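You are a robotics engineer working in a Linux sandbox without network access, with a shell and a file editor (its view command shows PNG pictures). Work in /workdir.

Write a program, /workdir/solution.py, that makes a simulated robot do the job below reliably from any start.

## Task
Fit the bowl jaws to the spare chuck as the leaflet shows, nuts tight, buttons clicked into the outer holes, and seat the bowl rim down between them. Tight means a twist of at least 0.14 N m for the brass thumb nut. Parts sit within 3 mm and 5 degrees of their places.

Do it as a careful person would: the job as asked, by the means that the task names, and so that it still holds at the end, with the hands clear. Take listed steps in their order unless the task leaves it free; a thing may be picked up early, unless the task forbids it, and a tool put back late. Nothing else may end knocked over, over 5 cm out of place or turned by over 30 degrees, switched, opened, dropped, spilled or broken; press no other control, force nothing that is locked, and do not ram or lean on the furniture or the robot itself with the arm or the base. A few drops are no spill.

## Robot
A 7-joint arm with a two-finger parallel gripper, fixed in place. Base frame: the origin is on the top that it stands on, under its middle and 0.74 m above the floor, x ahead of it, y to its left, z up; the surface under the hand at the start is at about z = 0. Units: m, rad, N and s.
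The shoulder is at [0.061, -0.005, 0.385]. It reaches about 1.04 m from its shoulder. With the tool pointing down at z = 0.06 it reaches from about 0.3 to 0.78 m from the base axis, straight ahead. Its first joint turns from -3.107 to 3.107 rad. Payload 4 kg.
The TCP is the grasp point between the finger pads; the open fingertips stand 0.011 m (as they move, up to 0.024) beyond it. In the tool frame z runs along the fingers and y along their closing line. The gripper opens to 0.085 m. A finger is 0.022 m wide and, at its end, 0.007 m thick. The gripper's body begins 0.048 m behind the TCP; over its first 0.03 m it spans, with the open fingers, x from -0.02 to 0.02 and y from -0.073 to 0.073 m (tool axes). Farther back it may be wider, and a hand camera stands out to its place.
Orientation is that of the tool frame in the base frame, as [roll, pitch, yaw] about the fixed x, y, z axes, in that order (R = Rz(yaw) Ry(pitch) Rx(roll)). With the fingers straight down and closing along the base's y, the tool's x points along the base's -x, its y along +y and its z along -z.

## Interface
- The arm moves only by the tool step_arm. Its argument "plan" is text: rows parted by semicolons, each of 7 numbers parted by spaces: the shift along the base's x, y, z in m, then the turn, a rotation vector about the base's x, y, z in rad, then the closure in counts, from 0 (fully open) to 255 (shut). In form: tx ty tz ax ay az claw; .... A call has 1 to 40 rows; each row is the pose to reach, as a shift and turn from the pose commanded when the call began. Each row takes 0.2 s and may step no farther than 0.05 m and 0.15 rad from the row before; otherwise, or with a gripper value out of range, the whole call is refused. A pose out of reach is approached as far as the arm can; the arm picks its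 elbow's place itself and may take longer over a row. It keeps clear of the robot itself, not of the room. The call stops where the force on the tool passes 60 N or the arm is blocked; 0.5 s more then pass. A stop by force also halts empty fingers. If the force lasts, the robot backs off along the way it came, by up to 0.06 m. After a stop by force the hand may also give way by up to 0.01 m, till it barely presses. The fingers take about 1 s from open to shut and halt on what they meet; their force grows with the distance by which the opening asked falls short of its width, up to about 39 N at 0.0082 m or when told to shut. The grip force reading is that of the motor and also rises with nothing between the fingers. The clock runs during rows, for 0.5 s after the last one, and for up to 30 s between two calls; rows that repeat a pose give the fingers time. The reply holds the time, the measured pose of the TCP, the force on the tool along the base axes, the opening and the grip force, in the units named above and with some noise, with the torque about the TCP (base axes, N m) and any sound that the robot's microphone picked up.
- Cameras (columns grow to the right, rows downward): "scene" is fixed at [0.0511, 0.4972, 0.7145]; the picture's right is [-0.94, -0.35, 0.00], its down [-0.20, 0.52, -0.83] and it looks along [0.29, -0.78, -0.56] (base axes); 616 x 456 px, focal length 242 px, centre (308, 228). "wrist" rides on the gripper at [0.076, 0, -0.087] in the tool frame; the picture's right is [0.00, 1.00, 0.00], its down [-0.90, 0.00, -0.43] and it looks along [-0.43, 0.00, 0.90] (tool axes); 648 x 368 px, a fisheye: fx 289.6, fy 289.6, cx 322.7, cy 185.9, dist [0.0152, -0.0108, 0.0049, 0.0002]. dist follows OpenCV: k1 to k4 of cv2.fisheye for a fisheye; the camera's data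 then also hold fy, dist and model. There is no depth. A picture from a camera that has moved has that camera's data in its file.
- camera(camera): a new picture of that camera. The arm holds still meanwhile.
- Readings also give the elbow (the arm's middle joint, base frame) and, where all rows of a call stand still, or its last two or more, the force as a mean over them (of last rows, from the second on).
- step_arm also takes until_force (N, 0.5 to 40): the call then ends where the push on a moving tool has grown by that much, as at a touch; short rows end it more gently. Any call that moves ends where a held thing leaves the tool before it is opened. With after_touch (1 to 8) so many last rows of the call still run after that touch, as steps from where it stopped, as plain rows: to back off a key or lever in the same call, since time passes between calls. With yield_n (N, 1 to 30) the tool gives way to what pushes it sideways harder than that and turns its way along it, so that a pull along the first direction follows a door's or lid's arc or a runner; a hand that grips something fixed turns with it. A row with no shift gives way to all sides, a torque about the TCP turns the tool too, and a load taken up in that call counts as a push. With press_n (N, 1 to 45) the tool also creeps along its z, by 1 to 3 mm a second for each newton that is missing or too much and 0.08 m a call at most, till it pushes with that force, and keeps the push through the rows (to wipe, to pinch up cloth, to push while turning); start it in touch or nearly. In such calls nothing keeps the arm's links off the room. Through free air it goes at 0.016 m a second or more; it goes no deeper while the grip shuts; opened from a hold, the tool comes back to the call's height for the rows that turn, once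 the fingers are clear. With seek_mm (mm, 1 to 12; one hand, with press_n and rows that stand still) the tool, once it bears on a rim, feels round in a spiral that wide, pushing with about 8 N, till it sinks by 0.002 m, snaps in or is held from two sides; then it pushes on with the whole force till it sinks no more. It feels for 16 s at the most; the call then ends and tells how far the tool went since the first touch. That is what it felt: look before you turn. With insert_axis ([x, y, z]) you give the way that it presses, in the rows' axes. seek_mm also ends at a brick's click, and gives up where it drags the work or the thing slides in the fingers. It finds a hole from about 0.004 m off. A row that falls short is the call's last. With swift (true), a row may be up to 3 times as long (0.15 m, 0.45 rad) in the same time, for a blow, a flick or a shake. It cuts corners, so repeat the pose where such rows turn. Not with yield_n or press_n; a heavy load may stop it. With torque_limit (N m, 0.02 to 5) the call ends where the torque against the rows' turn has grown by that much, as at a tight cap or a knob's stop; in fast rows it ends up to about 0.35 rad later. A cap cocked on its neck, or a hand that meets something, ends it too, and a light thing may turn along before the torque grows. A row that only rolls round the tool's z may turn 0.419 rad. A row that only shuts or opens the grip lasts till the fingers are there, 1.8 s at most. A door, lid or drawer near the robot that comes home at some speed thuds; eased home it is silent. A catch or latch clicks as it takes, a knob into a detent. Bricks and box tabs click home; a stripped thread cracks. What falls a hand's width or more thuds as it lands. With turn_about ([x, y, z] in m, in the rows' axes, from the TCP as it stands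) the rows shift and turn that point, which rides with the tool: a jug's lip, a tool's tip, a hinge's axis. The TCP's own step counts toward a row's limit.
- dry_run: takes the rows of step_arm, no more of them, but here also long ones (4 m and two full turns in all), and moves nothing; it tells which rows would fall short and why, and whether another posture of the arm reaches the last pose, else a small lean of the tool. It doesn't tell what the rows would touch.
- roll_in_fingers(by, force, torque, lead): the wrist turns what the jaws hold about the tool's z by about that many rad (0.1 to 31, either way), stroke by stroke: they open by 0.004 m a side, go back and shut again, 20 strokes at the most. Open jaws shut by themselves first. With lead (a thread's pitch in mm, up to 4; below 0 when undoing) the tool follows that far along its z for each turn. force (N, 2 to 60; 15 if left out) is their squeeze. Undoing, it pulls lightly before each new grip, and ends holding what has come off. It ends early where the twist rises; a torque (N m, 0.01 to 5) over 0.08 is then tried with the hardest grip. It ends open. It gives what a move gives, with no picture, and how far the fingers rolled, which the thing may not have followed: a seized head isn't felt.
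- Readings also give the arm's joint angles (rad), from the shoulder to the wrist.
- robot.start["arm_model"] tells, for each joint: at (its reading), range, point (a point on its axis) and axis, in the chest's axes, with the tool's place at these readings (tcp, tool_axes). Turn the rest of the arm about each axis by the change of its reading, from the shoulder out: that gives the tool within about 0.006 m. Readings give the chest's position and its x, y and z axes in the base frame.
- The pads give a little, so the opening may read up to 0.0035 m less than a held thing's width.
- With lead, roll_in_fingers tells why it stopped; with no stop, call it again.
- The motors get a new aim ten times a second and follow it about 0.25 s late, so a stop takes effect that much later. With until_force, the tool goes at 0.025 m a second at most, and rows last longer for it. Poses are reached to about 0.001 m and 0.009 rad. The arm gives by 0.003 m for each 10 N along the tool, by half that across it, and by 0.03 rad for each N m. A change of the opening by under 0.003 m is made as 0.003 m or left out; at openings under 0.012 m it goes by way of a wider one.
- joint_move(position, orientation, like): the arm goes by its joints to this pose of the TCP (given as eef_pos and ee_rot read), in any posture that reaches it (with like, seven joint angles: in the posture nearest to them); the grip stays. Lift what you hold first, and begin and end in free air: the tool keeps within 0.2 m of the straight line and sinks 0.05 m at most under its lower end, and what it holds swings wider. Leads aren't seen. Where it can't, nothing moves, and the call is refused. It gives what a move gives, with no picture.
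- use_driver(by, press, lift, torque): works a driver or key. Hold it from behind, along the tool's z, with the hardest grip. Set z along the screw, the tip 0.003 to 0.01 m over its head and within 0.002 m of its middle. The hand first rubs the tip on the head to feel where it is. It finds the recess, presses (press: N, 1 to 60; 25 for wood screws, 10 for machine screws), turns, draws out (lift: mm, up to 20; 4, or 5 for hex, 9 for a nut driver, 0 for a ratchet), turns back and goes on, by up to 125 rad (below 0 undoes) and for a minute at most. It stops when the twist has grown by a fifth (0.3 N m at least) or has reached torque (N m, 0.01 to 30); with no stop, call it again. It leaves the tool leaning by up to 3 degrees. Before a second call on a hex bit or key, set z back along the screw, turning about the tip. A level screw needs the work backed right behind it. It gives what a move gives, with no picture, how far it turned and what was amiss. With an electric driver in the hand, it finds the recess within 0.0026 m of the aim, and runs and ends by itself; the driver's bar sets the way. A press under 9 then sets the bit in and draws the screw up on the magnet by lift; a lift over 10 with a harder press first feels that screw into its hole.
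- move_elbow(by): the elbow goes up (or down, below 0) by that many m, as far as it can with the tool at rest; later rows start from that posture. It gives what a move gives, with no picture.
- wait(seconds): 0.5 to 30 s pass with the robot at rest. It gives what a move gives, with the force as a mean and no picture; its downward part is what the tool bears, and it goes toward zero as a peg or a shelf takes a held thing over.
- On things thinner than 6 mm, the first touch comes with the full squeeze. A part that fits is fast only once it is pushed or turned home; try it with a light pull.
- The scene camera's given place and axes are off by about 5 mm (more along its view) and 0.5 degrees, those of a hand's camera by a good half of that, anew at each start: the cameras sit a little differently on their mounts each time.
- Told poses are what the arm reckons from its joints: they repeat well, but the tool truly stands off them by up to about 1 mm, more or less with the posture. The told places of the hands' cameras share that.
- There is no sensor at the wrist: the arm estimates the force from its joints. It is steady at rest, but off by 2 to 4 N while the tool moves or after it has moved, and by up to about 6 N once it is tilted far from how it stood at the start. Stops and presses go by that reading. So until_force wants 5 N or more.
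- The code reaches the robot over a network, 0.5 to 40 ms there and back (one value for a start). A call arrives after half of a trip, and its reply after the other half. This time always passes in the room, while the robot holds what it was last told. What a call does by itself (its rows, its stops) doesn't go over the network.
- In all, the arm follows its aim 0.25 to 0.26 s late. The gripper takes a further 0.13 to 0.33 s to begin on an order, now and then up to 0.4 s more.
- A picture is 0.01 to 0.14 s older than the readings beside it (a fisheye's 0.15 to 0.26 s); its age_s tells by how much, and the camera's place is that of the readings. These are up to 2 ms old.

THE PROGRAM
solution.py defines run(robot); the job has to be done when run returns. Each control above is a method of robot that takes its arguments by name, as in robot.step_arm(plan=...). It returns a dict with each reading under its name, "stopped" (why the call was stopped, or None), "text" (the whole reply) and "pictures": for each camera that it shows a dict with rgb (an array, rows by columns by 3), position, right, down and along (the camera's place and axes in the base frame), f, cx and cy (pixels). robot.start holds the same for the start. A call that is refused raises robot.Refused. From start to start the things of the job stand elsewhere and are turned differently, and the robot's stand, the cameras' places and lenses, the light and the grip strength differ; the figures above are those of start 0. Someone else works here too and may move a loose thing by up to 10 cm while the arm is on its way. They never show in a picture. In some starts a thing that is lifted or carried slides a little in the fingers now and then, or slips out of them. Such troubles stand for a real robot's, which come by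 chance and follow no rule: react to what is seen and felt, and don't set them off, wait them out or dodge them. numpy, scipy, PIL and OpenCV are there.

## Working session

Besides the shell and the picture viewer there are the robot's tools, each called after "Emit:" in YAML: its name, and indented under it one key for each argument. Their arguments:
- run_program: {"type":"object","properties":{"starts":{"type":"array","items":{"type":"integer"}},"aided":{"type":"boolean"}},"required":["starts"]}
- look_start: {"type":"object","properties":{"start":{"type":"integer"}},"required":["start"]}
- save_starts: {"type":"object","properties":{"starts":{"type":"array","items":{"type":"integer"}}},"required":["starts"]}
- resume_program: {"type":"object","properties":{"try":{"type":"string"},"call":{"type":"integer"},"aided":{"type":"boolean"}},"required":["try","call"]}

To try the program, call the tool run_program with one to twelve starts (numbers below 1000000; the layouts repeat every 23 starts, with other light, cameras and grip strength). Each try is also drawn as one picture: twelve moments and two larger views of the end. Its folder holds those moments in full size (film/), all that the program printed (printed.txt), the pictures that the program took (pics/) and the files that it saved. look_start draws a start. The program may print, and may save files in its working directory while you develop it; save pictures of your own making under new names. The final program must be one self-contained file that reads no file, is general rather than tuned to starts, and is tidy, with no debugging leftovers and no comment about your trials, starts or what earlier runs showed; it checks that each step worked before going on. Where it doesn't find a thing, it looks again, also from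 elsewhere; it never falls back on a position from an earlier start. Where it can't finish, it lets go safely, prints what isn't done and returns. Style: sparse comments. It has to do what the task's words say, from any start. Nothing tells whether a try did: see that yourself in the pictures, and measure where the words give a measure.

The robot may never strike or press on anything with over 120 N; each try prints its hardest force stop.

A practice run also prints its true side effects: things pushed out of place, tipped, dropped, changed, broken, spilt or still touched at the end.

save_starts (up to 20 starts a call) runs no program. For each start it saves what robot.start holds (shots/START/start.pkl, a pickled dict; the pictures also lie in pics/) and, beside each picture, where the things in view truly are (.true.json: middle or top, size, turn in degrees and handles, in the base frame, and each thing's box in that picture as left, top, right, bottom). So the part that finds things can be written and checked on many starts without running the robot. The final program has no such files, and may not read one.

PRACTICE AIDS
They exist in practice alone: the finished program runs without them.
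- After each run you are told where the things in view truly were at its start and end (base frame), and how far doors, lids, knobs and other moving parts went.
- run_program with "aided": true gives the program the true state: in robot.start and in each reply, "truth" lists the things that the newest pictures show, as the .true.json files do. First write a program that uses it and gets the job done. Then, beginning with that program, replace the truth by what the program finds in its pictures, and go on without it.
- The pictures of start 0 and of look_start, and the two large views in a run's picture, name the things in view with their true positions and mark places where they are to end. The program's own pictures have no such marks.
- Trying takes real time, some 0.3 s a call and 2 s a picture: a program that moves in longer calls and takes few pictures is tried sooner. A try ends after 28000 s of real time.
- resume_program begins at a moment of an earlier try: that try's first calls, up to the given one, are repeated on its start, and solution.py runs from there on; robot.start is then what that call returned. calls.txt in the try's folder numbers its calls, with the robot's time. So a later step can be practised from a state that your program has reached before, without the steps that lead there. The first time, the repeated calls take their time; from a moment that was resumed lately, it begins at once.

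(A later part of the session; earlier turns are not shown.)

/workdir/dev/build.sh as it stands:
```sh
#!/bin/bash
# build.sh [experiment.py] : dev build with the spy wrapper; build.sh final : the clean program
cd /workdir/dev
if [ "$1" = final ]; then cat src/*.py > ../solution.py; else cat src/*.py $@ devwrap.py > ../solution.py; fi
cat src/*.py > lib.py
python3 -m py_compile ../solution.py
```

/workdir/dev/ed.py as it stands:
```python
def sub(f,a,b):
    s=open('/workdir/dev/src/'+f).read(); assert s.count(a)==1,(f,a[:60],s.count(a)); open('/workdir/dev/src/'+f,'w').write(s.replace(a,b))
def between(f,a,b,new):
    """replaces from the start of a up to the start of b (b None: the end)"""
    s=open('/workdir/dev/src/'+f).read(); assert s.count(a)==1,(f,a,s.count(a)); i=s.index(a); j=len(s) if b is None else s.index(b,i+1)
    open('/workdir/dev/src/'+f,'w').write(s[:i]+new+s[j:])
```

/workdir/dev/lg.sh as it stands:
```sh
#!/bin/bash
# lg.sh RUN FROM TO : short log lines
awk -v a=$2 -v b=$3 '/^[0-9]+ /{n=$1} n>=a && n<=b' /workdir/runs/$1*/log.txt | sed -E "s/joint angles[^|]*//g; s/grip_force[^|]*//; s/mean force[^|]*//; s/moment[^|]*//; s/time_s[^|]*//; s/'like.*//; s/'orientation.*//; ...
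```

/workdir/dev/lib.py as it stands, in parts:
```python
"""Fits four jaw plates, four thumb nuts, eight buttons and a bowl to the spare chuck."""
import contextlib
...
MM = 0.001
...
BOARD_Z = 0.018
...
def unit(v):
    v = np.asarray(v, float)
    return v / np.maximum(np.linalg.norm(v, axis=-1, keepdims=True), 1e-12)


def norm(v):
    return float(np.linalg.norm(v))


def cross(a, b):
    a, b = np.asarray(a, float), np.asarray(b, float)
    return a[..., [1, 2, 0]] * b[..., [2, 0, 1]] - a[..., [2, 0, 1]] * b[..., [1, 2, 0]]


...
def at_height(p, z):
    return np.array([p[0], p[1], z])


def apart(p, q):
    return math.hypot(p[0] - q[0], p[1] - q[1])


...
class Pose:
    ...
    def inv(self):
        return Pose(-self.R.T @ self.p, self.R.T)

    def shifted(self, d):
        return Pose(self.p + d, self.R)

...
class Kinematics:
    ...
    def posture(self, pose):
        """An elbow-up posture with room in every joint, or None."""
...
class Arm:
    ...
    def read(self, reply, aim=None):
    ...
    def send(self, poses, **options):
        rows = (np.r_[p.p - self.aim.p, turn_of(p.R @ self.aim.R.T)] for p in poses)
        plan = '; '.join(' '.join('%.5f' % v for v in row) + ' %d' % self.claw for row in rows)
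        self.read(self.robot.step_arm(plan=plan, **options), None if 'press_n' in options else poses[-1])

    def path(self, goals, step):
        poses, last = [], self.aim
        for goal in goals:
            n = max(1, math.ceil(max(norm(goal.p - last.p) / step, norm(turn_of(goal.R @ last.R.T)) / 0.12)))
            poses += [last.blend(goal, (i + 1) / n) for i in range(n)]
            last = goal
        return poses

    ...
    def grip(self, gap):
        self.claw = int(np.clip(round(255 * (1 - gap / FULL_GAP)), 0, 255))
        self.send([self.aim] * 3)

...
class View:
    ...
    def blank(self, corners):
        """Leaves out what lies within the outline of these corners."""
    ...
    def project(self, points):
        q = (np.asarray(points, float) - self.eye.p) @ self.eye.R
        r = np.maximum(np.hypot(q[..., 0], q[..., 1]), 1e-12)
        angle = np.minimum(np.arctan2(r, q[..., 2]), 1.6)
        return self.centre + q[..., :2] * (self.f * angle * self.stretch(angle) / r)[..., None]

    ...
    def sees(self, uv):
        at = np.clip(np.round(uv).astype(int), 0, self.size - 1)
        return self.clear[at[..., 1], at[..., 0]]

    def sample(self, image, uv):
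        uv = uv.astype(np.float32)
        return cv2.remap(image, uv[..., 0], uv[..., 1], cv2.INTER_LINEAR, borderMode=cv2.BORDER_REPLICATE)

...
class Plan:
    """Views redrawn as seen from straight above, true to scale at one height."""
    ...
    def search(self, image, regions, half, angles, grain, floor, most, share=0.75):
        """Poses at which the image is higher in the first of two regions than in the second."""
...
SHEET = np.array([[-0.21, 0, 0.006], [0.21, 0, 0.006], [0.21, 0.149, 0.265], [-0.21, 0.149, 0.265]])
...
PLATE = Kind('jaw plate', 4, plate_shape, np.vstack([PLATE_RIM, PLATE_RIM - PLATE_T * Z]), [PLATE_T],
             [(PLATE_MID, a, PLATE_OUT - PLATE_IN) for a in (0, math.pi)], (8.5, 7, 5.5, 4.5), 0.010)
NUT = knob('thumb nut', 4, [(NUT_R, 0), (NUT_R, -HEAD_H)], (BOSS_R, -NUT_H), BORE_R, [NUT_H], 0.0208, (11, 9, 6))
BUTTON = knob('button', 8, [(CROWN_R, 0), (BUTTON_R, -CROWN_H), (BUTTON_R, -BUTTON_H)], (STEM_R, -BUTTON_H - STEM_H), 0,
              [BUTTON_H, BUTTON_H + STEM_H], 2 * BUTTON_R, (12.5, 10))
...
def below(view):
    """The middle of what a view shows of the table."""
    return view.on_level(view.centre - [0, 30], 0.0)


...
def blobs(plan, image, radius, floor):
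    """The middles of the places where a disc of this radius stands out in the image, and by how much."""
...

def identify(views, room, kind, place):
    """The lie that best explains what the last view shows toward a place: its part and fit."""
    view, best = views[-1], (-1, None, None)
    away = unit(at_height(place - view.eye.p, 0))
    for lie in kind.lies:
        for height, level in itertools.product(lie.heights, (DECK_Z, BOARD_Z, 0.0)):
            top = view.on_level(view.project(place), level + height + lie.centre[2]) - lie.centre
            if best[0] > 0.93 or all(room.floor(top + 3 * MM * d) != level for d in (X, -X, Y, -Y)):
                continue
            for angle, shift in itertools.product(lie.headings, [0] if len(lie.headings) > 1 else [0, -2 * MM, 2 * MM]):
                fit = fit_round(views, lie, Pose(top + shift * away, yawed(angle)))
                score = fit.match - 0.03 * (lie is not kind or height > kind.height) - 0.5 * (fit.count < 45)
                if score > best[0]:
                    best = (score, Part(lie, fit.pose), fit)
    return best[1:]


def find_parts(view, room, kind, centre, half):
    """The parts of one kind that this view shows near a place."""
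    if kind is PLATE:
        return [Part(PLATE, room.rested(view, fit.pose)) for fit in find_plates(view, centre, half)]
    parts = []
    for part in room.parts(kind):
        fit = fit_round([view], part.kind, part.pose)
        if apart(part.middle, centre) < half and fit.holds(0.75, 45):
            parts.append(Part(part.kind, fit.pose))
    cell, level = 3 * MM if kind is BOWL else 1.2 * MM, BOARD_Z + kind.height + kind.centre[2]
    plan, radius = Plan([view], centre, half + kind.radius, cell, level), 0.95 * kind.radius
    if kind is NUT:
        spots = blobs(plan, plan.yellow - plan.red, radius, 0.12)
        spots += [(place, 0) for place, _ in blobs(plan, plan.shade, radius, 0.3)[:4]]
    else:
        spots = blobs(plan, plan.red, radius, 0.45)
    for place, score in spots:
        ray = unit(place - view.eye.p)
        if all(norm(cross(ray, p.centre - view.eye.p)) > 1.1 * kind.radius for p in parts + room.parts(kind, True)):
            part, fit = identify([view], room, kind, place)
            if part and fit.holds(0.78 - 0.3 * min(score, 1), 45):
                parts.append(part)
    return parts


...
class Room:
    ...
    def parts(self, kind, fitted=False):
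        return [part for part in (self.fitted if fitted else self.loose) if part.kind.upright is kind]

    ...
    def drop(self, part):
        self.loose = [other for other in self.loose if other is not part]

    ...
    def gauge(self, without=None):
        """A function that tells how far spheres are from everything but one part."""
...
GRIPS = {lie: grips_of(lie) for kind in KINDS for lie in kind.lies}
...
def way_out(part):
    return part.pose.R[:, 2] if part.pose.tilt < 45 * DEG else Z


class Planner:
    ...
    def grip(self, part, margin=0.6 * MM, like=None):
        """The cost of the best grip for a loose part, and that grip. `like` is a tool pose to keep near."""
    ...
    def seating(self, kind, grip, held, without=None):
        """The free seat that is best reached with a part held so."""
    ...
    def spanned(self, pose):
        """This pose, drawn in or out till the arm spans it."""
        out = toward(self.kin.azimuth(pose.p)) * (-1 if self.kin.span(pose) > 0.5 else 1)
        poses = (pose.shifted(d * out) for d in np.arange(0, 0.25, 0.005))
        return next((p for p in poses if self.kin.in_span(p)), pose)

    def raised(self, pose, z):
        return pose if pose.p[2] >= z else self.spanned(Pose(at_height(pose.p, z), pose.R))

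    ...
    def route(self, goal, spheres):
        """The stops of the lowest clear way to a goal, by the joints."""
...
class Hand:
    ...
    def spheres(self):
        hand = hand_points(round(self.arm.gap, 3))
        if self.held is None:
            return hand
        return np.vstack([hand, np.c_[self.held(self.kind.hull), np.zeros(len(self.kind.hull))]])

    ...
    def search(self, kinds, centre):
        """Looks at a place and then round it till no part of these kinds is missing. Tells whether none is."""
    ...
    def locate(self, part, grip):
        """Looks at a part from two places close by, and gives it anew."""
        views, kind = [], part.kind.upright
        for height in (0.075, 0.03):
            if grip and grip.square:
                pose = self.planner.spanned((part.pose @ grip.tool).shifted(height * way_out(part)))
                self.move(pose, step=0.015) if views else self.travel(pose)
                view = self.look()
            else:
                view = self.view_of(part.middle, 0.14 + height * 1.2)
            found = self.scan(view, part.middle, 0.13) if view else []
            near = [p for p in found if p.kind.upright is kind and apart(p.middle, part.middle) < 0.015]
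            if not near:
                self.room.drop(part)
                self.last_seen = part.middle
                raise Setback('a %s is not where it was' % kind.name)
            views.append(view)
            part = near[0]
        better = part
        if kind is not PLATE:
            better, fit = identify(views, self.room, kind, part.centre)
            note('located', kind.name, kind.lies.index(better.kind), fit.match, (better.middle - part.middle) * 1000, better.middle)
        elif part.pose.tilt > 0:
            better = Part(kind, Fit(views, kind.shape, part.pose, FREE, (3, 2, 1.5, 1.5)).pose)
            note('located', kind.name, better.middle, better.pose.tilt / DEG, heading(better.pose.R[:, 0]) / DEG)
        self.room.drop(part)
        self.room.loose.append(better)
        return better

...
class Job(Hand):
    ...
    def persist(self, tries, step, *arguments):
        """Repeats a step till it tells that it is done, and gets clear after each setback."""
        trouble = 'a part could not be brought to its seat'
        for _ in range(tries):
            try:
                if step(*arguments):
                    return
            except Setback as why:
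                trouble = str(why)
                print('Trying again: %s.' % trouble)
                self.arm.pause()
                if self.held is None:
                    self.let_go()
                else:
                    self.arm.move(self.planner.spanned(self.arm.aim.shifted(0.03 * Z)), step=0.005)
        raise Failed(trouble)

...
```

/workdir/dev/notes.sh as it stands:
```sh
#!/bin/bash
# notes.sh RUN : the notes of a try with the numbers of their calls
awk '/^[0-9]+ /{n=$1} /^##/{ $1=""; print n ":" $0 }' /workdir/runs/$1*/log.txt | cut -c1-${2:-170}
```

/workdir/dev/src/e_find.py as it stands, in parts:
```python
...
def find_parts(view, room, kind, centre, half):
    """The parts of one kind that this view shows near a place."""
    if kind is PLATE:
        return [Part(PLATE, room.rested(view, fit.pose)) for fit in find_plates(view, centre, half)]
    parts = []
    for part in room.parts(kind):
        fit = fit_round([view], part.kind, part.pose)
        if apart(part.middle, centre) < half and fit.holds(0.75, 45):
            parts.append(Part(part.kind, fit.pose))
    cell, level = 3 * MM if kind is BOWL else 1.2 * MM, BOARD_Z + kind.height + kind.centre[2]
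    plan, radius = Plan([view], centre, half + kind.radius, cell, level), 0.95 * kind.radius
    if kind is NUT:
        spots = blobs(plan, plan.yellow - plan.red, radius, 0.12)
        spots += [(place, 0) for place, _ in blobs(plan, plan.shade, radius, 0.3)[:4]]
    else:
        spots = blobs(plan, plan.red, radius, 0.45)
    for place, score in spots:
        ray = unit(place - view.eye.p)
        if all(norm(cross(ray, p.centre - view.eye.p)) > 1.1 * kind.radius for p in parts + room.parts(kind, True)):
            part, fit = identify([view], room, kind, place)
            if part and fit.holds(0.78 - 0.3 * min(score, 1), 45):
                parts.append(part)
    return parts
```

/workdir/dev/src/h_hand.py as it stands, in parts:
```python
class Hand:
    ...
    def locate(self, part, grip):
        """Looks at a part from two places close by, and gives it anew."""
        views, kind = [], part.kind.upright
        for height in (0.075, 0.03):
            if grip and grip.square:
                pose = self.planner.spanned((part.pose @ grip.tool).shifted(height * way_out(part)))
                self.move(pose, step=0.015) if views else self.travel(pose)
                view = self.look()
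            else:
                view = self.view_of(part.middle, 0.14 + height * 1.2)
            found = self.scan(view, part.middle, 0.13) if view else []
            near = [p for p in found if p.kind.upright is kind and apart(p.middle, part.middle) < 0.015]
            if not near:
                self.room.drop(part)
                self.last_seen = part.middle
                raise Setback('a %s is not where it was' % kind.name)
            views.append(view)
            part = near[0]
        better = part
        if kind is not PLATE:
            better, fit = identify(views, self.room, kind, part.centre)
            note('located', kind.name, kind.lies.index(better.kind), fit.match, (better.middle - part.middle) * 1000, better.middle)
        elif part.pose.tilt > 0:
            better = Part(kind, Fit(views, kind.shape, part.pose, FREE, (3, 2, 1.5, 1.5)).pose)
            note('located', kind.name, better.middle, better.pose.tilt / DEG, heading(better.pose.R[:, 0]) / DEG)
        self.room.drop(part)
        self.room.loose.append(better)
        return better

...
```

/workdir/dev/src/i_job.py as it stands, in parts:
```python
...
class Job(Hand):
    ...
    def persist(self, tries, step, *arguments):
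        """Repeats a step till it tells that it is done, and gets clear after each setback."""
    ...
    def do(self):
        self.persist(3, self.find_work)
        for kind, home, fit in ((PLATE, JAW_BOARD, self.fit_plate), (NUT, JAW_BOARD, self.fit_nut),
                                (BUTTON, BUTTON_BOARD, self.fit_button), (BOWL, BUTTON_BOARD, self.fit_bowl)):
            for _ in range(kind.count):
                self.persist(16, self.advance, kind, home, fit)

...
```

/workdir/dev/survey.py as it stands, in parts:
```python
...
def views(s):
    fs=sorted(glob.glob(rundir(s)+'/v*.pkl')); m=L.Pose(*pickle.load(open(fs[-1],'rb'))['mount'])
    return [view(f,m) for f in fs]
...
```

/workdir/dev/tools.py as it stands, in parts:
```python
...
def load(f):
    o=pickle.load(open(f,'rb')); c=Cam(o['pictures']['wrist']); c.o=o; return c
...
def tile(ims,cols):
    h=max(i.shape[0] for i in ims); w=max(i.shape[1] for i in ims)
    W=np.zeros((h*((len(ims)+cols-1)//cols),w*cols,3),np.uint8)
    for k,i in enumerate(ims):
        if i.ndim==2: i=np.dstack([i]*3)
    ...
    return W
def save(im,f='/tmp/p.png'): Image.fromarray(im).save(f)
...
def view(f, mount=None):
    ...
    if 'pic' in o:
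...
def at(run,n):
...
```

```bash
cd /workdir/dev; cat > t9.py <<'E'
from tools import *
from lib import *
import random
random.seed(1)
res={'button':[], 'nut':[], 'other':[]}
runs=sorted(glob.glob('/workdir/runs/02[2456]_*'))
for r in runs:
    fs=sorted(glob.glob(r+'/v0*_wrist.pkl'))
    for f in fs[7:10]+random.sample(fs[10:],4):
        v=view(f); tr=v.o['truth'] or []
        if v.o['world'] and v.o['world']['leaflet']: v.blank(Pose(*v.o['world']['leaflet'])(SHEET))
        c=below(v); plan=Plan([v],c,0.2,1.2*MM,0.026)
        for place,score in blobs(plan,plan.red,0.95*BUTTON.radius,0.3):
            ray=unit(place-v.eye.p); d=[(norm(cross(ray,np.array(t['centre'])-v.eye.p)),t['name']) for t in tr if 'nut' in t['name'] or 'rubber' in t['name']]
            d,n=min(d,default=(1,''))
            res['other' if d>0.012 else 'nut' if 'nut' in n else 'button'].append(score)
for k,s in res.items(): print(k,len(s),np.percentile(s,[0,1,5,25,50,75,95,99,100]).round(2))
E
time python3 t9.py; ./notes.sh 026_start119 110 | grep -v -E 'sight|offer|feel|lower|confirm|cal |slipped|parked' | sed 's/jaw plate/P/; s/thumb nut/N/; s/Trying again/T/; s/\[[^]]*0\. *\] \[/[/' | awk '!/search/||!p{print} {p=/search/}' | awk -F: '$1>480' | head -90 | tr '\n' ';'; grep -n "stopped" /workdir/runs/026_start119/log.txt | grep -v "as much as\|left the" | cut -c1-400
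```

```text
button 344 [0.33 0.62 0.97 1.17 1.27 1.48 1.66 1.73 1.78]
nut 261 [0.3  0.3  0.3  0.32 0.35 0.39 0.48 0.56 0.67]
other 551 [0.3  0.3  0.31 0.34 0.37 0.46 1.25 1.67 1.85]
482: park [ 0.6527 -0.1203 0.032 ] [ 0.1483 0.854 -0.4986];498: located N 0 0.712 [ 0.6517 -0.1202 0.032 ];498: grip 0.0208 0.0 0.0 True;522: located N 1 0.6833 [ 0.6814 -0.0934 0.0388];522: grip 0.0208 50.0 1.7453 True;532: park [ 0.6668 -0.1345 0.032 ] [-0.1132 -0.6325 -0.7663];548: located N 0 0.7935 [ 0.6668 -0.1344 0.032 ];548: grip 0.0208 0.0 0.0 True;557: dropped N [ 0.6288 -0.1178 0.1096];564: search [1];571: located N 0 0.8478 [ 0.6443 -0.1219 0.032 ];571: grip 0.0208 0.0 0.0 True;598: located button 0 0.9861 [0.4358 0.0757 0.034 ];598: grip 0.016 0.0 0.0 True;607: dropped button [0.507 0.0424 0.1524];614: search [8];621: located button 0 0.9931 [0.3981 0.1085 0.034 ];621: grip 0.016 0.0 0.0 True;648: pushed -0.6003 1 [ 0.7 0.5 13.1];653: inspect button 0.94 72 [-0.3306 0.5989 0.2485] 2.2253;662: located button 0 0.9583 [0.4686 0.1136 0.034 ];662: grip 0.016 0.0 0.0 True;671: dropped button [0.4751 0.0912 0.1374];678: search [7];685: located button 0 0.9931 [0.3602 0.1412 0.034 ];685: grip 0.016 0.0 0.0 True;714: pushed -2.0999 1 [ 0.3 0.2 17.6];719: inspect button 0.99 72 [-0.4433 -0.0665 0.2009] 1.6547;728: located button 0 0.9514 [0.4306 0.146 0.034 ];728: grip 0.016 0.0 0.0 True;737: dropped button [0.4617 0.0711 0.1193];744: search [6];751: located button 0 0.9236 [0.3553 0.2117 0.034 ];751: grip 0.016 0.0 0.0 True;782: pushed -0.7009 0 [-0.7 1. 29.4];787: inspect button 0.71 72 [1.3796 1.5501 2.4941] 7.309;812: pushed 0.1636 3 [-1.4 -1.2 8.7];817: inspect button 0.75 73 [-0.3396 -0.7718 -2.0307] 2.8411;826: located button 0 0.9375 [0.393 0.179 0.034];826: grip 0.016 0.0 0.0 True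;852: pushed -0.3012 0 [-3.7 -0.2 25. ];857: inspect button 0.83 72 [-0.5176 -0.5944 -0.0638] 2.6008;874: pushed -0.1364 0 [-5. -0.4 33.6];879: inspect button 0.71 73 [-0.1913 -0.9126 1.6608] 3.1858;894: pushed -0.0364 0 [-3.2 -0.5 25.8];899: inspect button 0.67 73 [-0.3004 -1.0368 1.6994] 3.7048;916: pushed -0.0364 0 [-5. -0.3 31.9];921: inspect button 0.70 73 [-0.1638 -0.9971 1.8303] 3.4284;943: pushed -0.1364 0 [-4.5 0.2 42.6];946: T: a button does not go home.;953: search [5];960: located button 0 0.9583 [ 0.5747 -0.1008 0.106 ];960: grip 0.016 0.0 0.0 True;990: pushed -1.601 0 [-2.7 -0.1 24.1];995: inspect button 0.74 72 [ 0.7566 -1.598 2.421 ] 6.1261;1006: pushed 1.5636 3 [-3.2 0.8 20.6];1011: inspect button 0.97 72 [-0.1652 -0.4024 0.3626] 1.4743;1015: T: a button is not where it was.;1022: search [3];1035: located button 1 0.7396 [0.4602 0.097 0.034 ];1035: grip 0.025 0.0 4.0 False;1043: park [0.4666 0.099 0.034 ] [ 0.0004 -0.0001 -1. ];1055: located button 0 0.9932 [0.3227 0.1741 0.034 ];1055: grip 0.016 0.0 0.0 True;1086: pushed -0.0002 0 [-3.8 0.4 24. ];1091: inspect button 0.88 72 [-0.1676 -0.2868 1.5009] 0.7895;1110: pushed -0.0364 0 [-3.8 -0.5 36.2];1115: inspect button 0.93 72 [-0.2358 -0.1371 1.898 ] 0.7187;1134: pushed -0.0364 0 [-4.2 0.6 33.9];1139: inspect button 0.92 72 [-0.1736 -0.0914 1.7645] 0.4671;1155: pushed -0.0364 0 [-3.6 -0.6 26.5];1160: inspect button 0.90 72 [-0.1026 0.063 1.3888] 0.4481;1169: located button 1 0.7969 [0.4663 0.0983 0.034 ];1169: grip 0.016 -30.0 2.3562 True;1179: park [0.4354 0.111 0.043 ] [-0.8116 0.3002 -0.5012];1197: located button 0 0.9444 [0.4353 0.1107 0.043 ];1197: grip 0.016 0.0 0.0 True;1229: pushed -0.7973 0 [-1.1 0.6 29.2];1234: inspect button 0.51 72 [ 0.42 -4.2386 1.6586] 15.3023;1255: pushed -1.1364 1 [-3.5 7.2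 38.7];1260: inspect button 0.86 72 [-0.6179 -0.1762 -2.0737] 2.445;1269: located button 1 0.5579 [ 0.4566 -0.0021 0.016 ];1269: grip 0.016 55.0 2.2199 True;1272: T: there is no clear way.;1282: located button 1 0.5263 [ 0.4567 -0.0021 0.016 ];1282: grip 0.016 55.0 2.2199 True;1285: T: there is no clear way.;1295: located button 1 0.5211 [ 0.4564 -0.0021 0.016 ];1295: grip 0.016 -30.0 2.3562 True;1298: T: there is no clear way.;1700:     -> time_s: 1345.8 | eef_pos: [0.4524, -0.0908, 0.1277] | ee_rot: [3.133, -0.012, -0.258] | contact_force: [-0.9, 1.1, 5.6] | moment: [-0.07, -0.21, 0.06] | finger_gap: 0.0 | grip_force: 24.4 | joint angles: [-0.208, 0.658, 0.023, 2.016, -0.01, 0.456, -0.023] | heard: snap | stops so far: 1, the hardest at 60 N | stopped in row 2: the force on the tool passed its limit at 60 N (the readin
real	0m18.134s
user	0m17.802s
sys	0m0.641s
```

```bash
cd /workdir/dev; ./lg.sh 026_start119 764 812 150 | sed -E 's/ee_rot: \[[^]]*\]//; s/step_arm //; s/.rows.: //' | cut -c1-140
```

```text
765 camera wrist
## feel 0.90 39 [ 0. -0.2097 -0.5919] [ 0. 0. -0.] 0.0156
## sight 0.53 339 [0.1584 0.1716]
## offer [0.3053 0.0736 0.2002]
766 {(3, ' 0.0001 0.0001 0 0 0 0 255')} -> p: [0.4563, -0.0854, 0.1318]  F: [0.0, 1.3, 1.8] g: 0.0156 
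767 {'until_force': 6, (16, ' 0 0 -0.0158 0 0 0 255')} -> p: [0.4565, -0.086, 0.124]  F: [-0.6, -0.5, 3
## lower 5.9991 [-0.6 -0.5 3.4]
768 {(3, ' -0.0000 -0.0002 -0.0015 0 0 0 255')} -> p: [0.4564, -0.0858, 0.124]  F: [-1.0, -1.3, 6.2] g:
769 {(3, ' -0.0001 -0.0003 -0.0015 0 0 0 255')} -> p: [0.4568, -0.0862, 0.1232]  F: [-1.0, -0.5, 7.7] 
770 {(3, ' -0.0001 -0.0002 -0.0015 0 0 0 255')} -> p: [0.4567, -0.0862, 0.1226]  F: [-0.7, 0.3, 9.5] g
771 {(3, ' -0.0001 -0.0001 -0.0015 0 0 0 255')} -> p: [0.4567, -0.0861, 0.1223]  F: [-1.5, 0.4, 12.5] 
772 {(3, ' -0.0002 -0.0001 -0.0015 0 0 0 255')} -> p: [0.4571, -0.0864, 0.1217]  F: [-1.7, 0.6, 13.6] 
773 {(3, ' -0.0002 -0.0001 -0.0015 0 0 0 255')} -> p: [0.4574, -0.0867, 0.1215]  F: [-2.2, 0.6, 16.8] 
774 {(3, ' -0.0003 -0.0001 -0.0015 0 0 0 255')} -> p: [0.4574, -0.0868, 0.1213]  F: [-1.7, 0.0, 18.6] 
775 {(3, ' -0.0002 -0.0002 -0.0015 0 0 0 255')} -> p: [0.4574, -0.0869, 0.121]  F: [-2.0, 1.1, 20.8] g:
776 {(3, ' -0.0003 -0.0000 -0.0015 0 0 0 255')} -> p: [0.4575, -0.0868, 0.1206]  F: [-2.9, 0.1, 25.1] 
777 {(3, ' -0.0004 -0.0001 -0.0015 0 0 0 255')} -> p: [0.4576, -0.087, 0.1203]  F: [-2.3, 0.4, 27.3] g
778 {(3, ' -0.0003 -0.0001 -0.0015 0 0 0 255')} -> p: [0.4576, -0.0873, 0.1198]  F: [-2.9, 0.5, 28.9] 
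779 {(3, ' -0.0004 -0.0001 -0.0015 0 0 0 255')} -> p: [0.458, -0.0874, 0.1179]  F: [-1.5, 1.0, 28.2] g:
780 {(3, ' -0.0002 -0.0000 -0.0015 0 0 0 255')} -> p: [0.4584, -0.0873, 0.1167]  F: [-0.2, 1.9, 29.6] 
781 {(3, ' -0.0000 0.0000 -0.0015 0 0 0 255')} -> p: [0.4584, -0.0874, 0.1157]  F: [-0.6, 2.1, 29.7] g
782 {(3, ' -0.0000 0.0001 -0.0015 0 0 0 255')} -> p: [0.4586, -0.0877, 0.1148]  F: [-0.7, 2.3, 31.2] g
## pushed -0.7009 0 [-0.7 1. 29.4]
783 {(5, ' 0.0055 0.0002 0.0133 0 0 0 255')} -> p: [0.4588, -0.087, 0.1158]  F: [-1.3, 0.4, 5.7] g: 0.
784 {(3, ' 0 0 0 0 0 0 172')} -> p: [0.4587, -0.0868, 0.116]  F: [-0.2, 1.9, 2.5] g: 0.0276 
785 {(5, ' 0 0 0.0200 0 0 0 172')} -> p: [0.4588, -0.0869, 0.1347]  F: [-1.3, 2.6, -0.9] g: 0.0276 
787 camera wrist
## sight 0.49 352 [-0.4023 0.3069]
## inspect button 0.71 72 [1.3796 1.5501 2.4941] 7.309
788 joint_move {'position': [0.4563, -0.0851, 0.1427], -> p: [0.4564, -0.0852, 0.143]  F: [0.6, 2.2, -0.3] g: 0.0276 
789 {(3, ' 0 0 0 0 0 0 255')} -> p: [0.4566, -0.0852, 0.1429]  F: [0.5, 2.0, -0.2] g: 0.0 
790 {(3, ' 0 0 -0.0060 0 0 0 255')} -> p: [0.456, -0.0858, 0.137]  F: [-0.4, 2.1, 2.6] g: 0.0 
791 {(2, ' 0.0002 0.0004 -0.0001 0 0 0 255')} -> p: [0.4567, -0.0843, 0.1369]  F: [-0.8, 1.2, 1.7] g: 0.0
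792 {(2, ' -0.0002 -0.0006 -0.0001 0 0 0 255')} -> p: [0.4558, -0.0854, 0.1359]  F: [-0.5, 1.6, 2.1] g: 0
793 {'until_force': 6, (9, ' 0 0 -0.0080 0 0 0 255')} -> p: [0.4564, -0.0859, 0.1349]  F: [-0.9, 1.3, 2.8]
794 {(3, ' -0.0000 -0.0000 -0.0015 0 0 0 255')} -> p: [0.4564, -0.0858, 0.1348]  F: [-1.0, 0.3, 5.0] g:
795 {(3, ' -0.0000 -0.0002 -0.0015 0 0 0 255')} -> p: [0.4562, -0.0871, 0.1342]  F: [-1.4, -0.1, 7.4] 
796 {(3, ' -0.0001 -0.0002 -0.0015 0 0 0 255')} -> p: [0.4564, -0.0875, 0.1334]  F: [-1.9, -0.2, 9.4] 
797 {(3, ' -0.0002 -0.0002 -0.0015 0 0 0 255')} -> p: [0.4564, -0.0878, 0.1332]  F: [-2.3, 0.2, 12.5] g: 0
798 {(3, ' -0.0002 -0.0002 -0.0015 0 0 0 255')} -> p: [0.4563, -0.0877, 0.1331]  F: [-2.7, -0.3, 14.8]
799 {(3, ' -0.0003 -0.0002 -0.0015 0 0 0 255')} -> p: [0.4563, -0.0879, 0.1329]  F: [-1.8, 0.8, 16.6] g
800 {(3, ' -0.0002 -0.0001 -0.0015 0 0 0 255')} -> p: [0.4562, -0.0881, 0.1328]  F: [-3.0, 0.8, 20.8] 
801 {(3, ' -0.0003 -0.0001 -0.0015 0 0 0 255')} -> p: [0.4561, -0.088, 0.1327]  F: [-3.2, 0.0, 23.1] g:
802 {(3, ' -0.0004 -0.0002 -0.0015 0 0 0 255')} -> p: [0.456, -0.0883, 0.1325]  F: [-2.5, 1.4, 24.9] 
803 {(3, ' -0.0003 -0.0000 -0.0015 0 0 0 255')} -> p: [0.4558, -0.0882, 0.1323]  F: [-2.9, 0.5, 27.1] g
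804 {(3, ' -0.0003 -0.0001 -0.0015 0 0 0 255')} -> p: [0.4558, -0.0884, 0.1318]  F: [-3.7, 0.6, 31.5] g
805 {(3, ' -0.0004 -0.0001 -0.0015 0 0 0 255')} -> p: [0.4556, -0.0883, 0.1317]  F: [-4.7, 0.8, 34.1]
806 {(3, ' -0.0006 -0.0001 -0.0015 0 0 0 255')} -> p: [0.4549, -0.0885, 0.1315]  F: [-4.5, 1.1, 35.8] g
807 {(3, ' -0.0006 -0.0000 -0.0015 0 0 0 255')} -> p: [0.454, -0.0891, 0.1308]  F: [-5.5, 0.9, 38.8] g:
808 {(3, ' -0.0007 -0.0001 -0.0015 0 0 0 255')} -> p: [0.4538, -0.0893, 0.1304]  F: [-5.3, 0.9, 40.1] 
809 {(3, ' -0.0007 -0.0001 -0.0015 0 0 0 255')} -> p: [0.4538, -0.0895, 0.1297]  F: [-5.7, 1.1, 42.3] 
810 {(3, ' -0.0007 -0.0000 -0.0015 0 0 0 255')} -> p: [0.4524, -0.0908, 0.1277]  F: [-0.9, 1.1, 5.6] g
811 {(3, ' -0.0000 -0.0000 -0.0015 0 0 0 255')} -> p: [0.4524, -0.091, 0.1275]  F: [-1.3, 0.6, 8.5] g: 
812 {(3, ' -0.0001 -0.0001 -0.0015 0 0 0 255')} -> p: [0.4524, -0.0912, 0.1274]  F: [-1.9, 0.4, 10.8] 
## pushed 0.1636 3 [-1.4 -1.2 8.7]
```

```bash
cd /workdir/dev; grep -A1 -E "^(447|451|452|453|454) " /workdir/runs/026_start116/log.txt | grep -o "^[0-9]* [a-z_]*\|joint angles[^|]*\|eef_pos[^|]*" | tr '\n' ' '; cat > /tmp/a.py <<'E'
import sys,glob,re; sys.path.insert(0,'/workdir/dev')
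from tools import *
from lib import *
v,j=at('026_start116',441)
L_=open('/workdir/runs/026_start116/log.txt').read().split('\n'); l=L_[[i for i,x in enumerate(L_) if x.startswith('447 ')][0]+1]
g=lambda k: eval(re.search(k+r': (\[[^\]]*\]|[\d.]+)',l)[1])
j.arm.read({'eef_pos':g('eef_pos'),'ee_rot':g('ee_rot'),'joint angles':g('joint angles'),'finger_gap':g('finger_gap'),'contact_force':[0,0,0],'stopped':None,'text':''})
part=[p for p in j.room.parts(NUT) if abs(p.middle[0]-.623)<.01][0]; j.room.drop(part)
j.kind=NUT; j.grip=GRIPS[NUT][0]; j.held=j.arm.pose.shifted(-0.037*Z).inv()@part.pose
seat=j.planner.seating(NUT,j.grip,j.held); goal=(seat@j.held.inv()).shifted(0.039*Z); cl=j.room.gauge(); sp=j.spheres()
print(goal.p,cl(j.arm.pose,sp),cl(goal,sp),j.arm.kin.posture(goal))
for z in (0.1,.13,.16,.19,.23,.28,.34): print(z,j.arm.kin.posture(j.planner.raised(j.arm.pose,z)))
print(j.planner.route(goal,sp), j.arm.kin.high)
E
python3 /tmp/a.py
```

```text
447 step_arm   eef_pos: [0.6227, -0.0632, 0.0823]  joint angles: [-0.66, 1.581, -1.567, 1.372, 1.583, 1.571, 2.955] 451 step_arm   eef_pos: [0.623, -0.0635, 0.1429]  joint angles: [-0.654, 1.496, -1.63, 1.353, 1.513, 1.649, 2.964] 452 joint_move   eef_pos: [0.6233, -0.064, 0.3397]  joint angles: [-0.11, 0.663, 0.005, 1.121, 0.002, 1.356, -2.499] 453 joint_move   eef_pos: [0.6224, -0.0638, 0.3405]  joint angles: [-0.11, 0.66, 0.005, 1.126, 0.002, 1.353, -2.499] 454 joint_move   eef_pos: [0.6219, -0.0638, 0.0806]  joint angles: [-0.11, 0.981, 0.005, 1.405, 0.002, 0.754, -2.501] [ 0.5257 -0.0497  0.1563] 0.011365887268268822 0.02700000000000001 [-0.1117  0.6907  0.      1.7649 -0.0064  0.6824  0.1189]
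0.1 [-0.1112  0.9496  0.      1.397   0.0073  0.7962 -2.5098]
0.13 [-0.1112  0.9004  0.      1.3878  0.007   0.8545 -2.5092]
0.16 [-0.1112  0.8543  0.      1.3717  0.0066  0.9167 -2.5087]
0.19 [-0.1112  0.8118  0.      1.3485  0.0063  0.9823 -2.5082]
0.23 [-0.1112  0.7612  0.      1.3066  0.006   1.075  -2.5075]
0.28 [-0.1112  0.7087  0.      1.2354  0.0056  1.1986 -2.5067]
0.34 [-0.1112  0.6641  0.      1.1201  0.0054  1.3586 -2.5058]
None [3.0543 2.1991 3.0543 2.5307 3.0543 2.042  3.0543]
```

```bash
cd /workdir/dev; python3 - <<'E'
import glob,os,re,numpy as np
for r in sorted(glob.glob('/workdir/runs/02[2456]*')):
    L=open(r+'/log.txt').read().split('\n'); prev=None; out=[]
    for i,l in enumerate(L):
        m=re.search(r'joint angles: (\[[^\]]*\])',l)
        if not m: continue
        q=np.array(eval(m[1]))
        if prev is not None and abs(q[2])>0.75 and abs(prev[2])<=0.75 and i>12: out.append((L[i-1].split()[:2],prev.round(1).tolist(),q.round(1).tolist()))
        prev=q
    if out: print(os.path.basename(r),len(out),out[:2])
E
./lg.sh 026_start116 430 441 220
```

```text
022_start47 3 [(['191', 'roll_in_fingers'], [0.0, 0.7, 0.0, 1.8, -0.0, 0.6, 0.0], [0.6, 0.9, 0.9, 1.8, -1.0, 0.9, -2.9]), (['199', 'roll_in_fingers'], [-0.0, 0.7, 0.0, 1.8, -0.0, 0.6, 0.0], [0.6, 0.9, 0.9, 1.8, -1.0, 0.9, -2.9])]
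022_start48 9 [(['183', 'roll_in_fingers'], [-0.3, 0.8, -0.0, 1.6, 0.0, 0.7, -0.0], [0.3, 1.0, 0.9, 1.7, -0.9, 0.9, -2.8]), (['191', 'roll_in_fingers'], [-0.2, 0.8, 0.0, 1.6, -0.0, 0.7, 0.0], [0.2, 1.0, 0.9, 1.7, -0.9, 1.0, -2.8])]
022_start49 8 [(['199', 'roll_in_fingers'], [-0.0, 0.7, 0.0, 2.0, -0.0, 0.5, 0.0], [0.6, 0.9, 0.9, 2.0, -1.0, 0.8, -2.9]), (['207', 'roll_in_fingers'], [0.0, 0.7, 0.0, 2.0, -0.0, 0.5, 0.0], [0.6, 0.9, 0.9, 2.0, -1.0, 0.8, -2.9])]
022_start50 8 [(['202', 'roll_in_fingers'], [-0.2, 0.8, -0.0, 1.8, 0.0, 0.6, 0.0], [0.3, 0.9, 0.9, 1.8, -1.0, 0.9, -2.8]), (['210', 'roll_in_fingers'], [-0.2, 0.8, 0.0, 1.8, -0.0, 0.6, 0.0], [0.3, 0.9, 0.9, 1.8, -1.0, 0.9, -2.8])]
022_start53 7 [(['206', 'roll_in_fingers'], [-0.0, 0.7, 0.0, 1.8, 0.0, 0.6, -0.0], [0.5, 0.9, 0.9, 1.9, -1.0, 0.9, -2.8]), (['214', 'roll_in_fingers'], [-0.0, 0.7, 0.0, 1.9, -0.0, 0.6, 0.0], [0.5, 0.9, 0.9, 1.9, -1.0, 0.9, -2.8])]
022_start54 11 [(['218', 'roll_in_fingers'], [-0.5, 0.7, -0.0, 2.0, 0.0, 0.5, 0.0], [0.1, 0.9, 1.0, 2.0, -1.1, 0.9, -2.9]), (['227', 'roll_in_fingers'], [-0.5, 0.7, 0.0, 2.0, -0.0, 0.5, 0.0], [0.1, 0.9, 1.0, 2.0, -1.1, 0.9, -2.9])]
022_start56 9 [(['189', 'roll_in_fingers'], [0.0, 0.8, 0.0, 1.8, -0.0, 0.6, 0.0], [0.5, 0.9, 0.9, 1.8, -0.9, 0.9, -2.9]), (['197', 'roll_in_fingers'], [0.0, 0.8, 0.0, 1.8, -0.0, 0.6, 0.0], [0.5, 0.9, 0.9, 1.8, -0.9, 0.9, -2.9])]
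022_start57 7 [(['195', 'roll_in_fingers'], [-0.0, 0.8, -0.0, 1.8, 0.0, 0.6, 0.0], [0.5, 0.9, 0.9, 1.8, -1.0, 0.9, -2.8]), (['203', 'roll_in_fingers'], [-0.0, 0.8, 0.0, 1.8, -0.0, 0.6, 0.0], [0.5, 0.9, 0.9, 1.8, -1.0, 0.9, -2.8])]
022_start58 7 [(['205', 'roll_in_fingers'], [-0.1, 0.8, 0.0, 1.6, -0.0, 0.7, 0.0], [0.4, 1.0, 0.9, 1.6, -0.9, 0.9, -2.8]), (['213', 'roll_in_fingers'], [-0.1, 0.8, 0.0, 1.6, -0.0, 0.7, 0.0], [0.4, 1.0, 0.9, 1.6, -0.9, 1.0, -2.8])]
025_start109 9 [(['308', 'roll_in_fingers'], [-0.0, 0.8, 0.0, 1.6, -0.0, 0.7, 0.0], [0.5, 1.0, 0.8, 1.7, -0.9, 0.9, -2.8]), (['316', 'roll_in_fingers'], [-0.0, 0.8, 0.0, 1.6, -0.0, 0.7, 0.0], [0.5, 1.0, 0.9, 1.7, -0.9, 0.9, -2.8])]
025_start97 9 [(['298', 'roll_in_fingers'], [0.2, 0.7, 0.0, 1.9, -0.0, 0.5, 0.0], [0.8, 0.9, 0.9, 2.0, -1.0, 0.8, -2.8]), (['306', 'roll_in_fingers'], [0.2, 0.7, 0.0, 1.9, -0.0, 0.5, 0.0], [0.8, 0.9, 0.9, 2.0, -1.0, 0.8, -2.8])]
026_start116 1 [(['439', 'step_arm'], [-0.1, 0.9, -0.0, 1.4, 0.0, 0.8, 2.3], [-0.7, 1.6, -1.6, 1.4, 1.6, 1.6, 3.1])]
430 step_arm {'until_force': 5, 'rows': (11, ' 0 0 -0.0200 0 0 0 255')} -> p: [0.6193, -0.0809, 0.043] ee_rot: [3.141, -1.053, 1.393] F: [1.4, -1.2, 0.3] g: 0.0204 stopped in row 10: the force on the tool changed by as m
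## parked [ 0.2373 -0.0177 0.1088] [ 1.4 -1.2 0.3]
431 step_arm {'rows': (3, ' 0 0 0 0 0 0 158')} -> p: [0.6193, -0.0809, 0.043] ee_rot: [3.141, -1.053, 1.393] F: [1.7, -1.2, -0.4] g: 0.0324 
432 step_arm {'rows': (6, ' 0 0 0.0300 0 0 0 158')} -> p: [0.6188, -0.0804, 0.0735] ee_rot: [3.141, -1.053, 1.393] F: [-1.1, -0.1, 0.6] g: 0.0324 
433 step_arm {'rows': (3, ' 0 0 0 0 0 0 90')} -> p: [0.6188, -0.0804, 0.0734] ee_rot: [3.141, -1.053, 1.393] F: [-1.1, -0.1, 0.6] g: 0.0552 
434 joint_move {'position': [0.6188, -0.0804, 0.16], -> p: [0.6191, -0.0805, 0.16] ee_rot: [-3.142, -1.049, 1.393] F: [0.8, -0.7, -1.0] g: 0.0552 
435 joint_move {'position': [0.6218, -0.0638, 0.16], -> p: [0.6217, -0.0637, 0.1605] ee_rot: [3.138, 0.0, 2.183] F: [1.3, -0.7, 0.2] g: 0.0552 
436 joint_move {'position': [0.6218, -0.0638, 0.1202], -> p: [0.6217, -0.0635, 0.1197] ee_rot: [3.14, -0.002, 2.183] F: [0.2, 0.4, 0.0] g: 0.0552 
438 camera wrist
439 step_arm {'rows': (17, ' 0.0012 0.0004 -0.0450 0 0 1.7453 90')} -> p: [0.6228, -0.0638, 0.0791] ee_rot: [3.138, 0.004, -2.513] F: [0.0, 0.2, -0.5] g: 0.0552 out of reach, approached as far as the arm can: row 15 (row
441 camera wrist
## located thumb nut 0 0.663 [0.0803 0.1403 0. ] [ 0.6229 -0.0637 0.032 ]
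## grip 0.0208 0.0 0.0 True
```

```bash
cd /workdir/dev; python3 - <<'E'
from ed import *
sub('e_find.py',"        spots = blobs(plan, plan.red, radius, 0.45)\n","        spots = blobs(plan, plan.red, radius, 0.7 if kind is BUTTON else 0.45)\n")
sub('e_find.py',"""    for place, score in spots:
        ray = unit(place - view.eye.p)
        if all(norm(cross(ray, p.centre - view.eye.p)) > 1.1 * kind.radius for p in parts + room.parts(kind, True)):
""","""    others = room.parts(kind, True) + [part for part in room.loose if part.kind.upright not in (kind, PLATE)]
    for place, score in spots:
        ray = unit(place - view.eye.p)
        if all(norm(cross(ray, p.centre - view.eye.p)) > 1.1 * min(kind.radius, p.kind.radius) for p in parts + others):
""")
sub('h_hand.py',"""        views, kind = [], part.kind.upright
        for height in (0.075, 0.03):
            if grip and grip.square:
                pose = self.planner.spanned((part.pose @ grip.tool).shifted(height * way_out(part)))
""","""        views, kind = [], part.kind.upright
        tool = (part.pose @ grip.tool).shifted(-part.middle) if grip and grip.square else None
        for height in (0.075, 0.03):
            if tool:
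                pose = self.planner.spanned(tool.shifted(part.middle + height * way_out(part)))
""")
sub('i_job.py',"self.persist(16, self.advance","self.persist(24, self.advance")
E
cat > t10.py <<'E'
import pickle,glob,os,sys,numpy as np
for r in sorted(glob.glob('/workdir/runs/'+sys.argv[1])):
    seen=[];prev=[];out=[]
    for f in sorted(glob.glob(r+'/v*_wrist.pkl')):
        o=pickle.load(open(f,'rb')); w=o['world']
        if w:
            for n,(p,R) in w['loose']:
                k=n.strip("'"); m=p+R@np.array([0,.0475,0]) if k=='jaw plate' else p
                if not any(k.split()[-1] in t['name'] and np.hypot(*(np.array(t['centre'][:2])-m[:2]))<0.02 for t in seen+(o['truth'] or [])) and not any(np.linalg.norm(m-q)<.01 for q in prev):
                    prev.append(m); out.append((last,n,m.round(3).tolist()))
        seen=list({(t['name'],*t['centre']):t for t in seen+(o['truth'] or [])}.values()); last=f[-14:-10]
    if out: print(os.path.basename(r),out)
E
python3 t10.py '02[456]*'
```

```text
024_start69 [('0024', 'button', [0.318, 0.172, 0.034]), ('0024', 'button', [0.351, 0.134, 0.034])]
024_start74 [('0024', "thumb nut'", [0.422, 0.043, 0.021]), ('0024', 'button', [0.754, 0.234, 0.034])]
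024_start86 [('0024', 'button', [0.321, 0.187, 0.034])]
025_start97 [('0024', 'button', [0.754, 0.233, 0.034])]
026_start116 [('0079', "button'", [0.691, -0.117, 0.034])]
026_start118 [('0323', 'thumb nut', [0.658, -0.156, 0.032]), ('0617', "thumb nut'", [0.197, 0.121, 0.039])]
026_start119 [('0024', 'button', [0.323, 0.174, 0.034]), ('0024', 'button', [0.36, 0.141, 0.034]), ('0202', 'jaw plate', [0.635, -0.038, 0.01]), ('0307', "thumb nut'", [0.762, -0.362, 0.039]), ('0659', "button''", [0.333, 0.172, 0.043]), ('0960', "button'", [0.436, -0.079, 0.016])]
026_start120 [('0024', 'button', [0.754, 0.234, 0.034]), ('0024', 'button', [0.714, 0.205, 0.034]), ('0027', "thumb nut'", [0.45, -0.081, 0.039])]
026_start121 [('0504', "thumb nut'", [0.321, -0.228, 0.039])]
026_start122 [('0024', "thumb nut'", [0.467, -0.107, 0.021]), ('0024', 'button', [0.325, 0.185, 0.034]), ('0337', 'thumb nut', [0.709, -0.213, 0.032]), ('0388', "thumb nut'", [0.638, -0.24, 0.039]), ('0429', 'thumb nut', [0.755, -0.297, 0.032]), ('0565', 'thumb nut', [0.641, -0.212, 0.032]), ('0619', "thumb nut'", [0.366, -0.025, 0.039]), ('0671', 'thumb nut', [0.618, -0.28, 0.032])]
026_start143 [('0024', 'button', [0.753, 0.235, 0.034]), ('0037', "thumb nut'", [0.464, 0.116, 0.021])]
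```

```bash
cd /workdir/dev; ./build.sh; cat > t11.py <<'E'
from tools import *
from lib import *
import lib
C=[('024_start74',24,[0.422,0.043,0.021]),('026_start120',27,[0.45,-0.081,0.039]),('026_start122',24,[0.467,-0.107,0.021]),('026_start143',37,[0.464,0.116,0.021]),('026_start121',504,[0.321,-0.228,0.039]),('026_start118',617,[0.197,0.121,0.039]),('026_start122',619,[0.366,-0.025,0.039]),('026_start119',307,[0.762,-0.362,0.039]),('026_start122',388,[0.638,-0.24,0.039]),('026_start122',337,[0.709,-0.213,0.032]),
('026_start116',237,[0.716,-0.033,0.02]),('026_start116',296,[0.643,-0.121,0.039])]
ims=[]
for r,n,p in C:
    v,j=at(r,n); p=np.array(p); 
    if not j.room.boards or len(j.room.boards)<2: j=at(r,int(sorted(glob.glob(glob.glob('/workdir/runs/'+r)[0]+'/v*pkl'))[14][-14:-10]))[1]
    plan=Plan([v],p,0.06,1.2*MM,BOARD_Z+NUT.height+NUT.centre[2]); out=[]
    for nm,im,fl in (('y',plan.yellow-plan.red,0.12),('s',plan.shade,0.3)):
        for pl,sc in blobs(plan,im,0.95*NUT.radius,fl):
            if norm(v.project(pl)-v.project(p))<12:
                part,fit=identify([v],j.room,NUT,pl); out.append((nm,round(float(sc),2),part and NUT.lies.index(part.kind),fit and round(fit.match,2),fit and fit.count))
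    print(r,n,out,'dist %.2f'%norm(p-v.eye.p))
    u=v.project(p).round().astype(int); im=np.pad(v.rgb,((40,40),(40,40),(0,0)))[u[1]:u[1]+80,u[0]:u[0]+80]; ims.append(cv2.resize(im,None,fx=3,fy=3,interpolation=cv2.INTER_CUBIC))
save(tile(ims,6))
E
python3 t11.py
```

```text
024_start74 24 [('s', 1.14, 1, 0.78, 102), ('s', 1.06, 1, 0.53, 107)] dist 0.45
026_start120 27 [('y', 0.12, 1, 0.76, 102)] dist 0.33
026_start122 24 [('y', 0.41, 1, 0.68, 66)] dist 0.41
026_start143 37 [('y', 0.55, 1, 0.64, 102)] dist 0.27
026_start121 504 [('s', 1.2, 1, 0.81, 95)] dist 0.31
026_start118 617 [('y', 0.21, 1, 0.67, 54)] dist 0.33
026_start122 619 [('y', 0.17, 1, 0.72, 54), ('s', 1.42, 1, 0.73, 64)] dist 0.30
026_start119 307 [('y', 0.13, 1, 0.67, 93), ('s', 0.93, 1, 0.67, 93)] dist 0.21
026_start122 388 [] dist 0.20
026_start122 337 [('y', 0.91, 0, 0.62, 91)] dist 0.29
026_start116 237 [('y', 0.77, 1, 0.69, 103)] dist 0.31
026_start116 296 [('y', 0.8, 1, 0.71, 102)] dist 0.17
```

View /tmp/p.png

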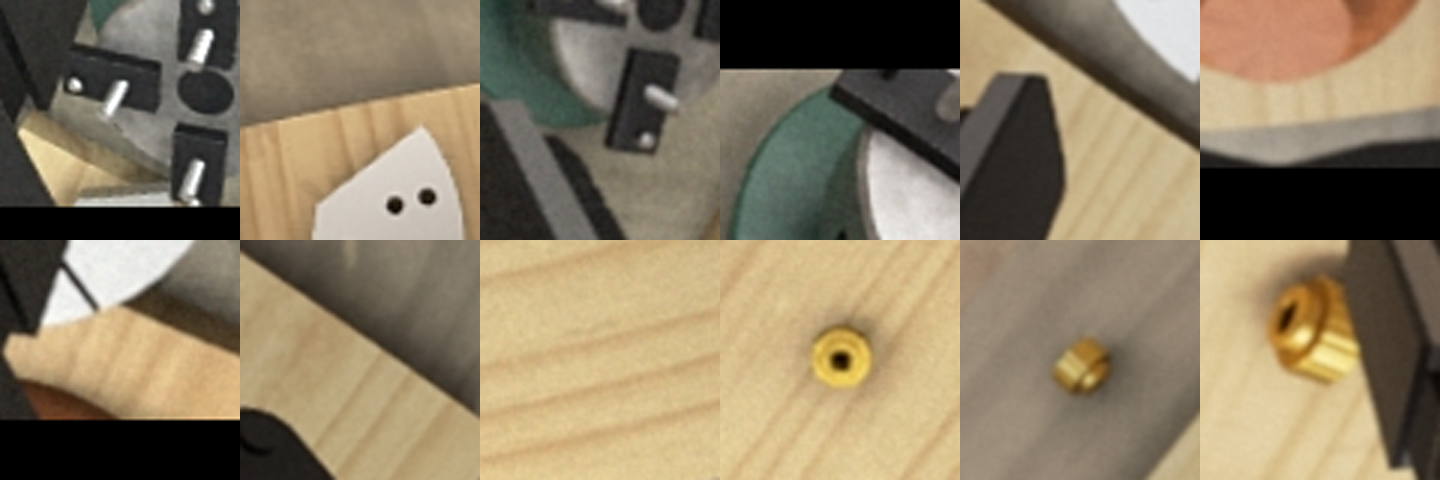

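```bash
cd /workdir/dev; cp lib.py lib_old.py; python3 - <<'E'
from ed import *
sub('e_find.py',"blobs(plan, plan.yellow - plan.red, radius, 0.12)","blobs(plan, np.maximum(plan.yellow - np.abs(plan.red), 0), radius, 0.12)")
sub('e_find.py','''def identify(views, room, kind, place):
    """The lie that best explains what the last view shows toward a place: its part and fit."""
    view, best = views[-1], (-1, None, None)
    away = unit(at_height(place - view.eye.p, 0))
    for lie in kind.lies:
''','''def identify(views, room, lies, place):
    """The lie that best explains what the last view shows toward a place: its part and fit."""
    view, kind, best = views[-1], lies[0], (-1, None, None)
    away = unit(at_height(place - view.eye.p, 0))
    for lie in lies:
''')
sub('e_find.py',"identify([view], room, kind, place)","identify([view], room, kind.lies if score > 0.4 else [kind], place)")
sub('h_hand.py',"identify(views, self.room, kind, part.centre)","identify(views, self.room, kind.lies, part.centre)")
E
./build.sh; cat > t12.py <<'E'
from tools import *
import lib, lib_old, tools, random, collections, time
random.seed(2)
items=[]
for r in sorted(glob.glob('/workdir/runs/026_*')+glob.glob('/workdir/runs/025_*')):
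    fs=sorted(glob.glob(r+'/v*pkl'))[11:]
    odd=[f for f in fs if (lambda o:o['state']['finger_gap']>0.05 and any('nut' in t['name'] and t['tilt']>30 and t['centre'][2]>0 for t in o['truth']))(pickle.load(open(f,'rb')))]
    rest=[f for f in fs if pickle.load(open(f,'rb'))['state']['finger_gap']>0.05]
    items+=[(r,f) for f in random.sample(odd,min(14,len(odd)))+random.sample(rest,5)]
for M in (lib_old,lib):
    tools.L=M; M.note=lambda *a:None; c=collections.Counter(); t0=time.time()
    for r,f in items:
        v,j=at(r.split('/')[-1],int(f[-14:-10])); j.room.loose=[p for p in j.room.loose if p.kind.upright is not M.NUT]
        if j.room.leaflet: v.blank(j.room.leaflet(M.SHEET))
        ctr=M.below(v); ps=M.find_parts(v,j.room,M.NUT,ctr,0.16)
        T=[t for t in v.o['truth'] if 'nut' in t['name']]
        for p in ps:
            if all(M.apart(p.middle,t['centre'])>0.025 for t in T): c['phantom%d'%M.NUT.lies.index(p.kind)]+=1
        for t in T:
            q=np.array(t['centre'])
            if q[2]<0.06 and q[2]>0 and np.abs(q-ctr)[:2].max()<0.15 and v.sees(v.project(q+0.012*M.CIRCLE)).all():
                lie=int(round(t['tilt']/90)); hit=[p for p in ps if M.apart(p.middle,q)<0.012]
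                c['lie%d %s'%(lie,'miss' if not hit else 'as%d'%M.NUT.lies.index(hit[0].kind))]+=1
    print(len(items),sorted(c.items()),'%.0fs'%(time.time()-t0))
E
python3 t12.py
```

```text
126 [('lie0 as0', 39), ('lie0 miss', 16), ('lie1 as0', 1), ('lie1 as1', 29), ('lie1 miss', 5), ('lie2 as0', 1), ('lie2 as2', 1), ('lie2 miss', 12), ('phantom0', 1), ('phantom1', 1)] 222s
126 [('lie0 as0', 39), ('lie0 miss', 16), ('lie1 as0', 1), ('lie1 as1', 29), ('lie1 miss', 5), ('lie2 as0', 1), ('lie2 as2', 1), ('lie2 miss', 12), ('phantom0', 1)] 57s
```

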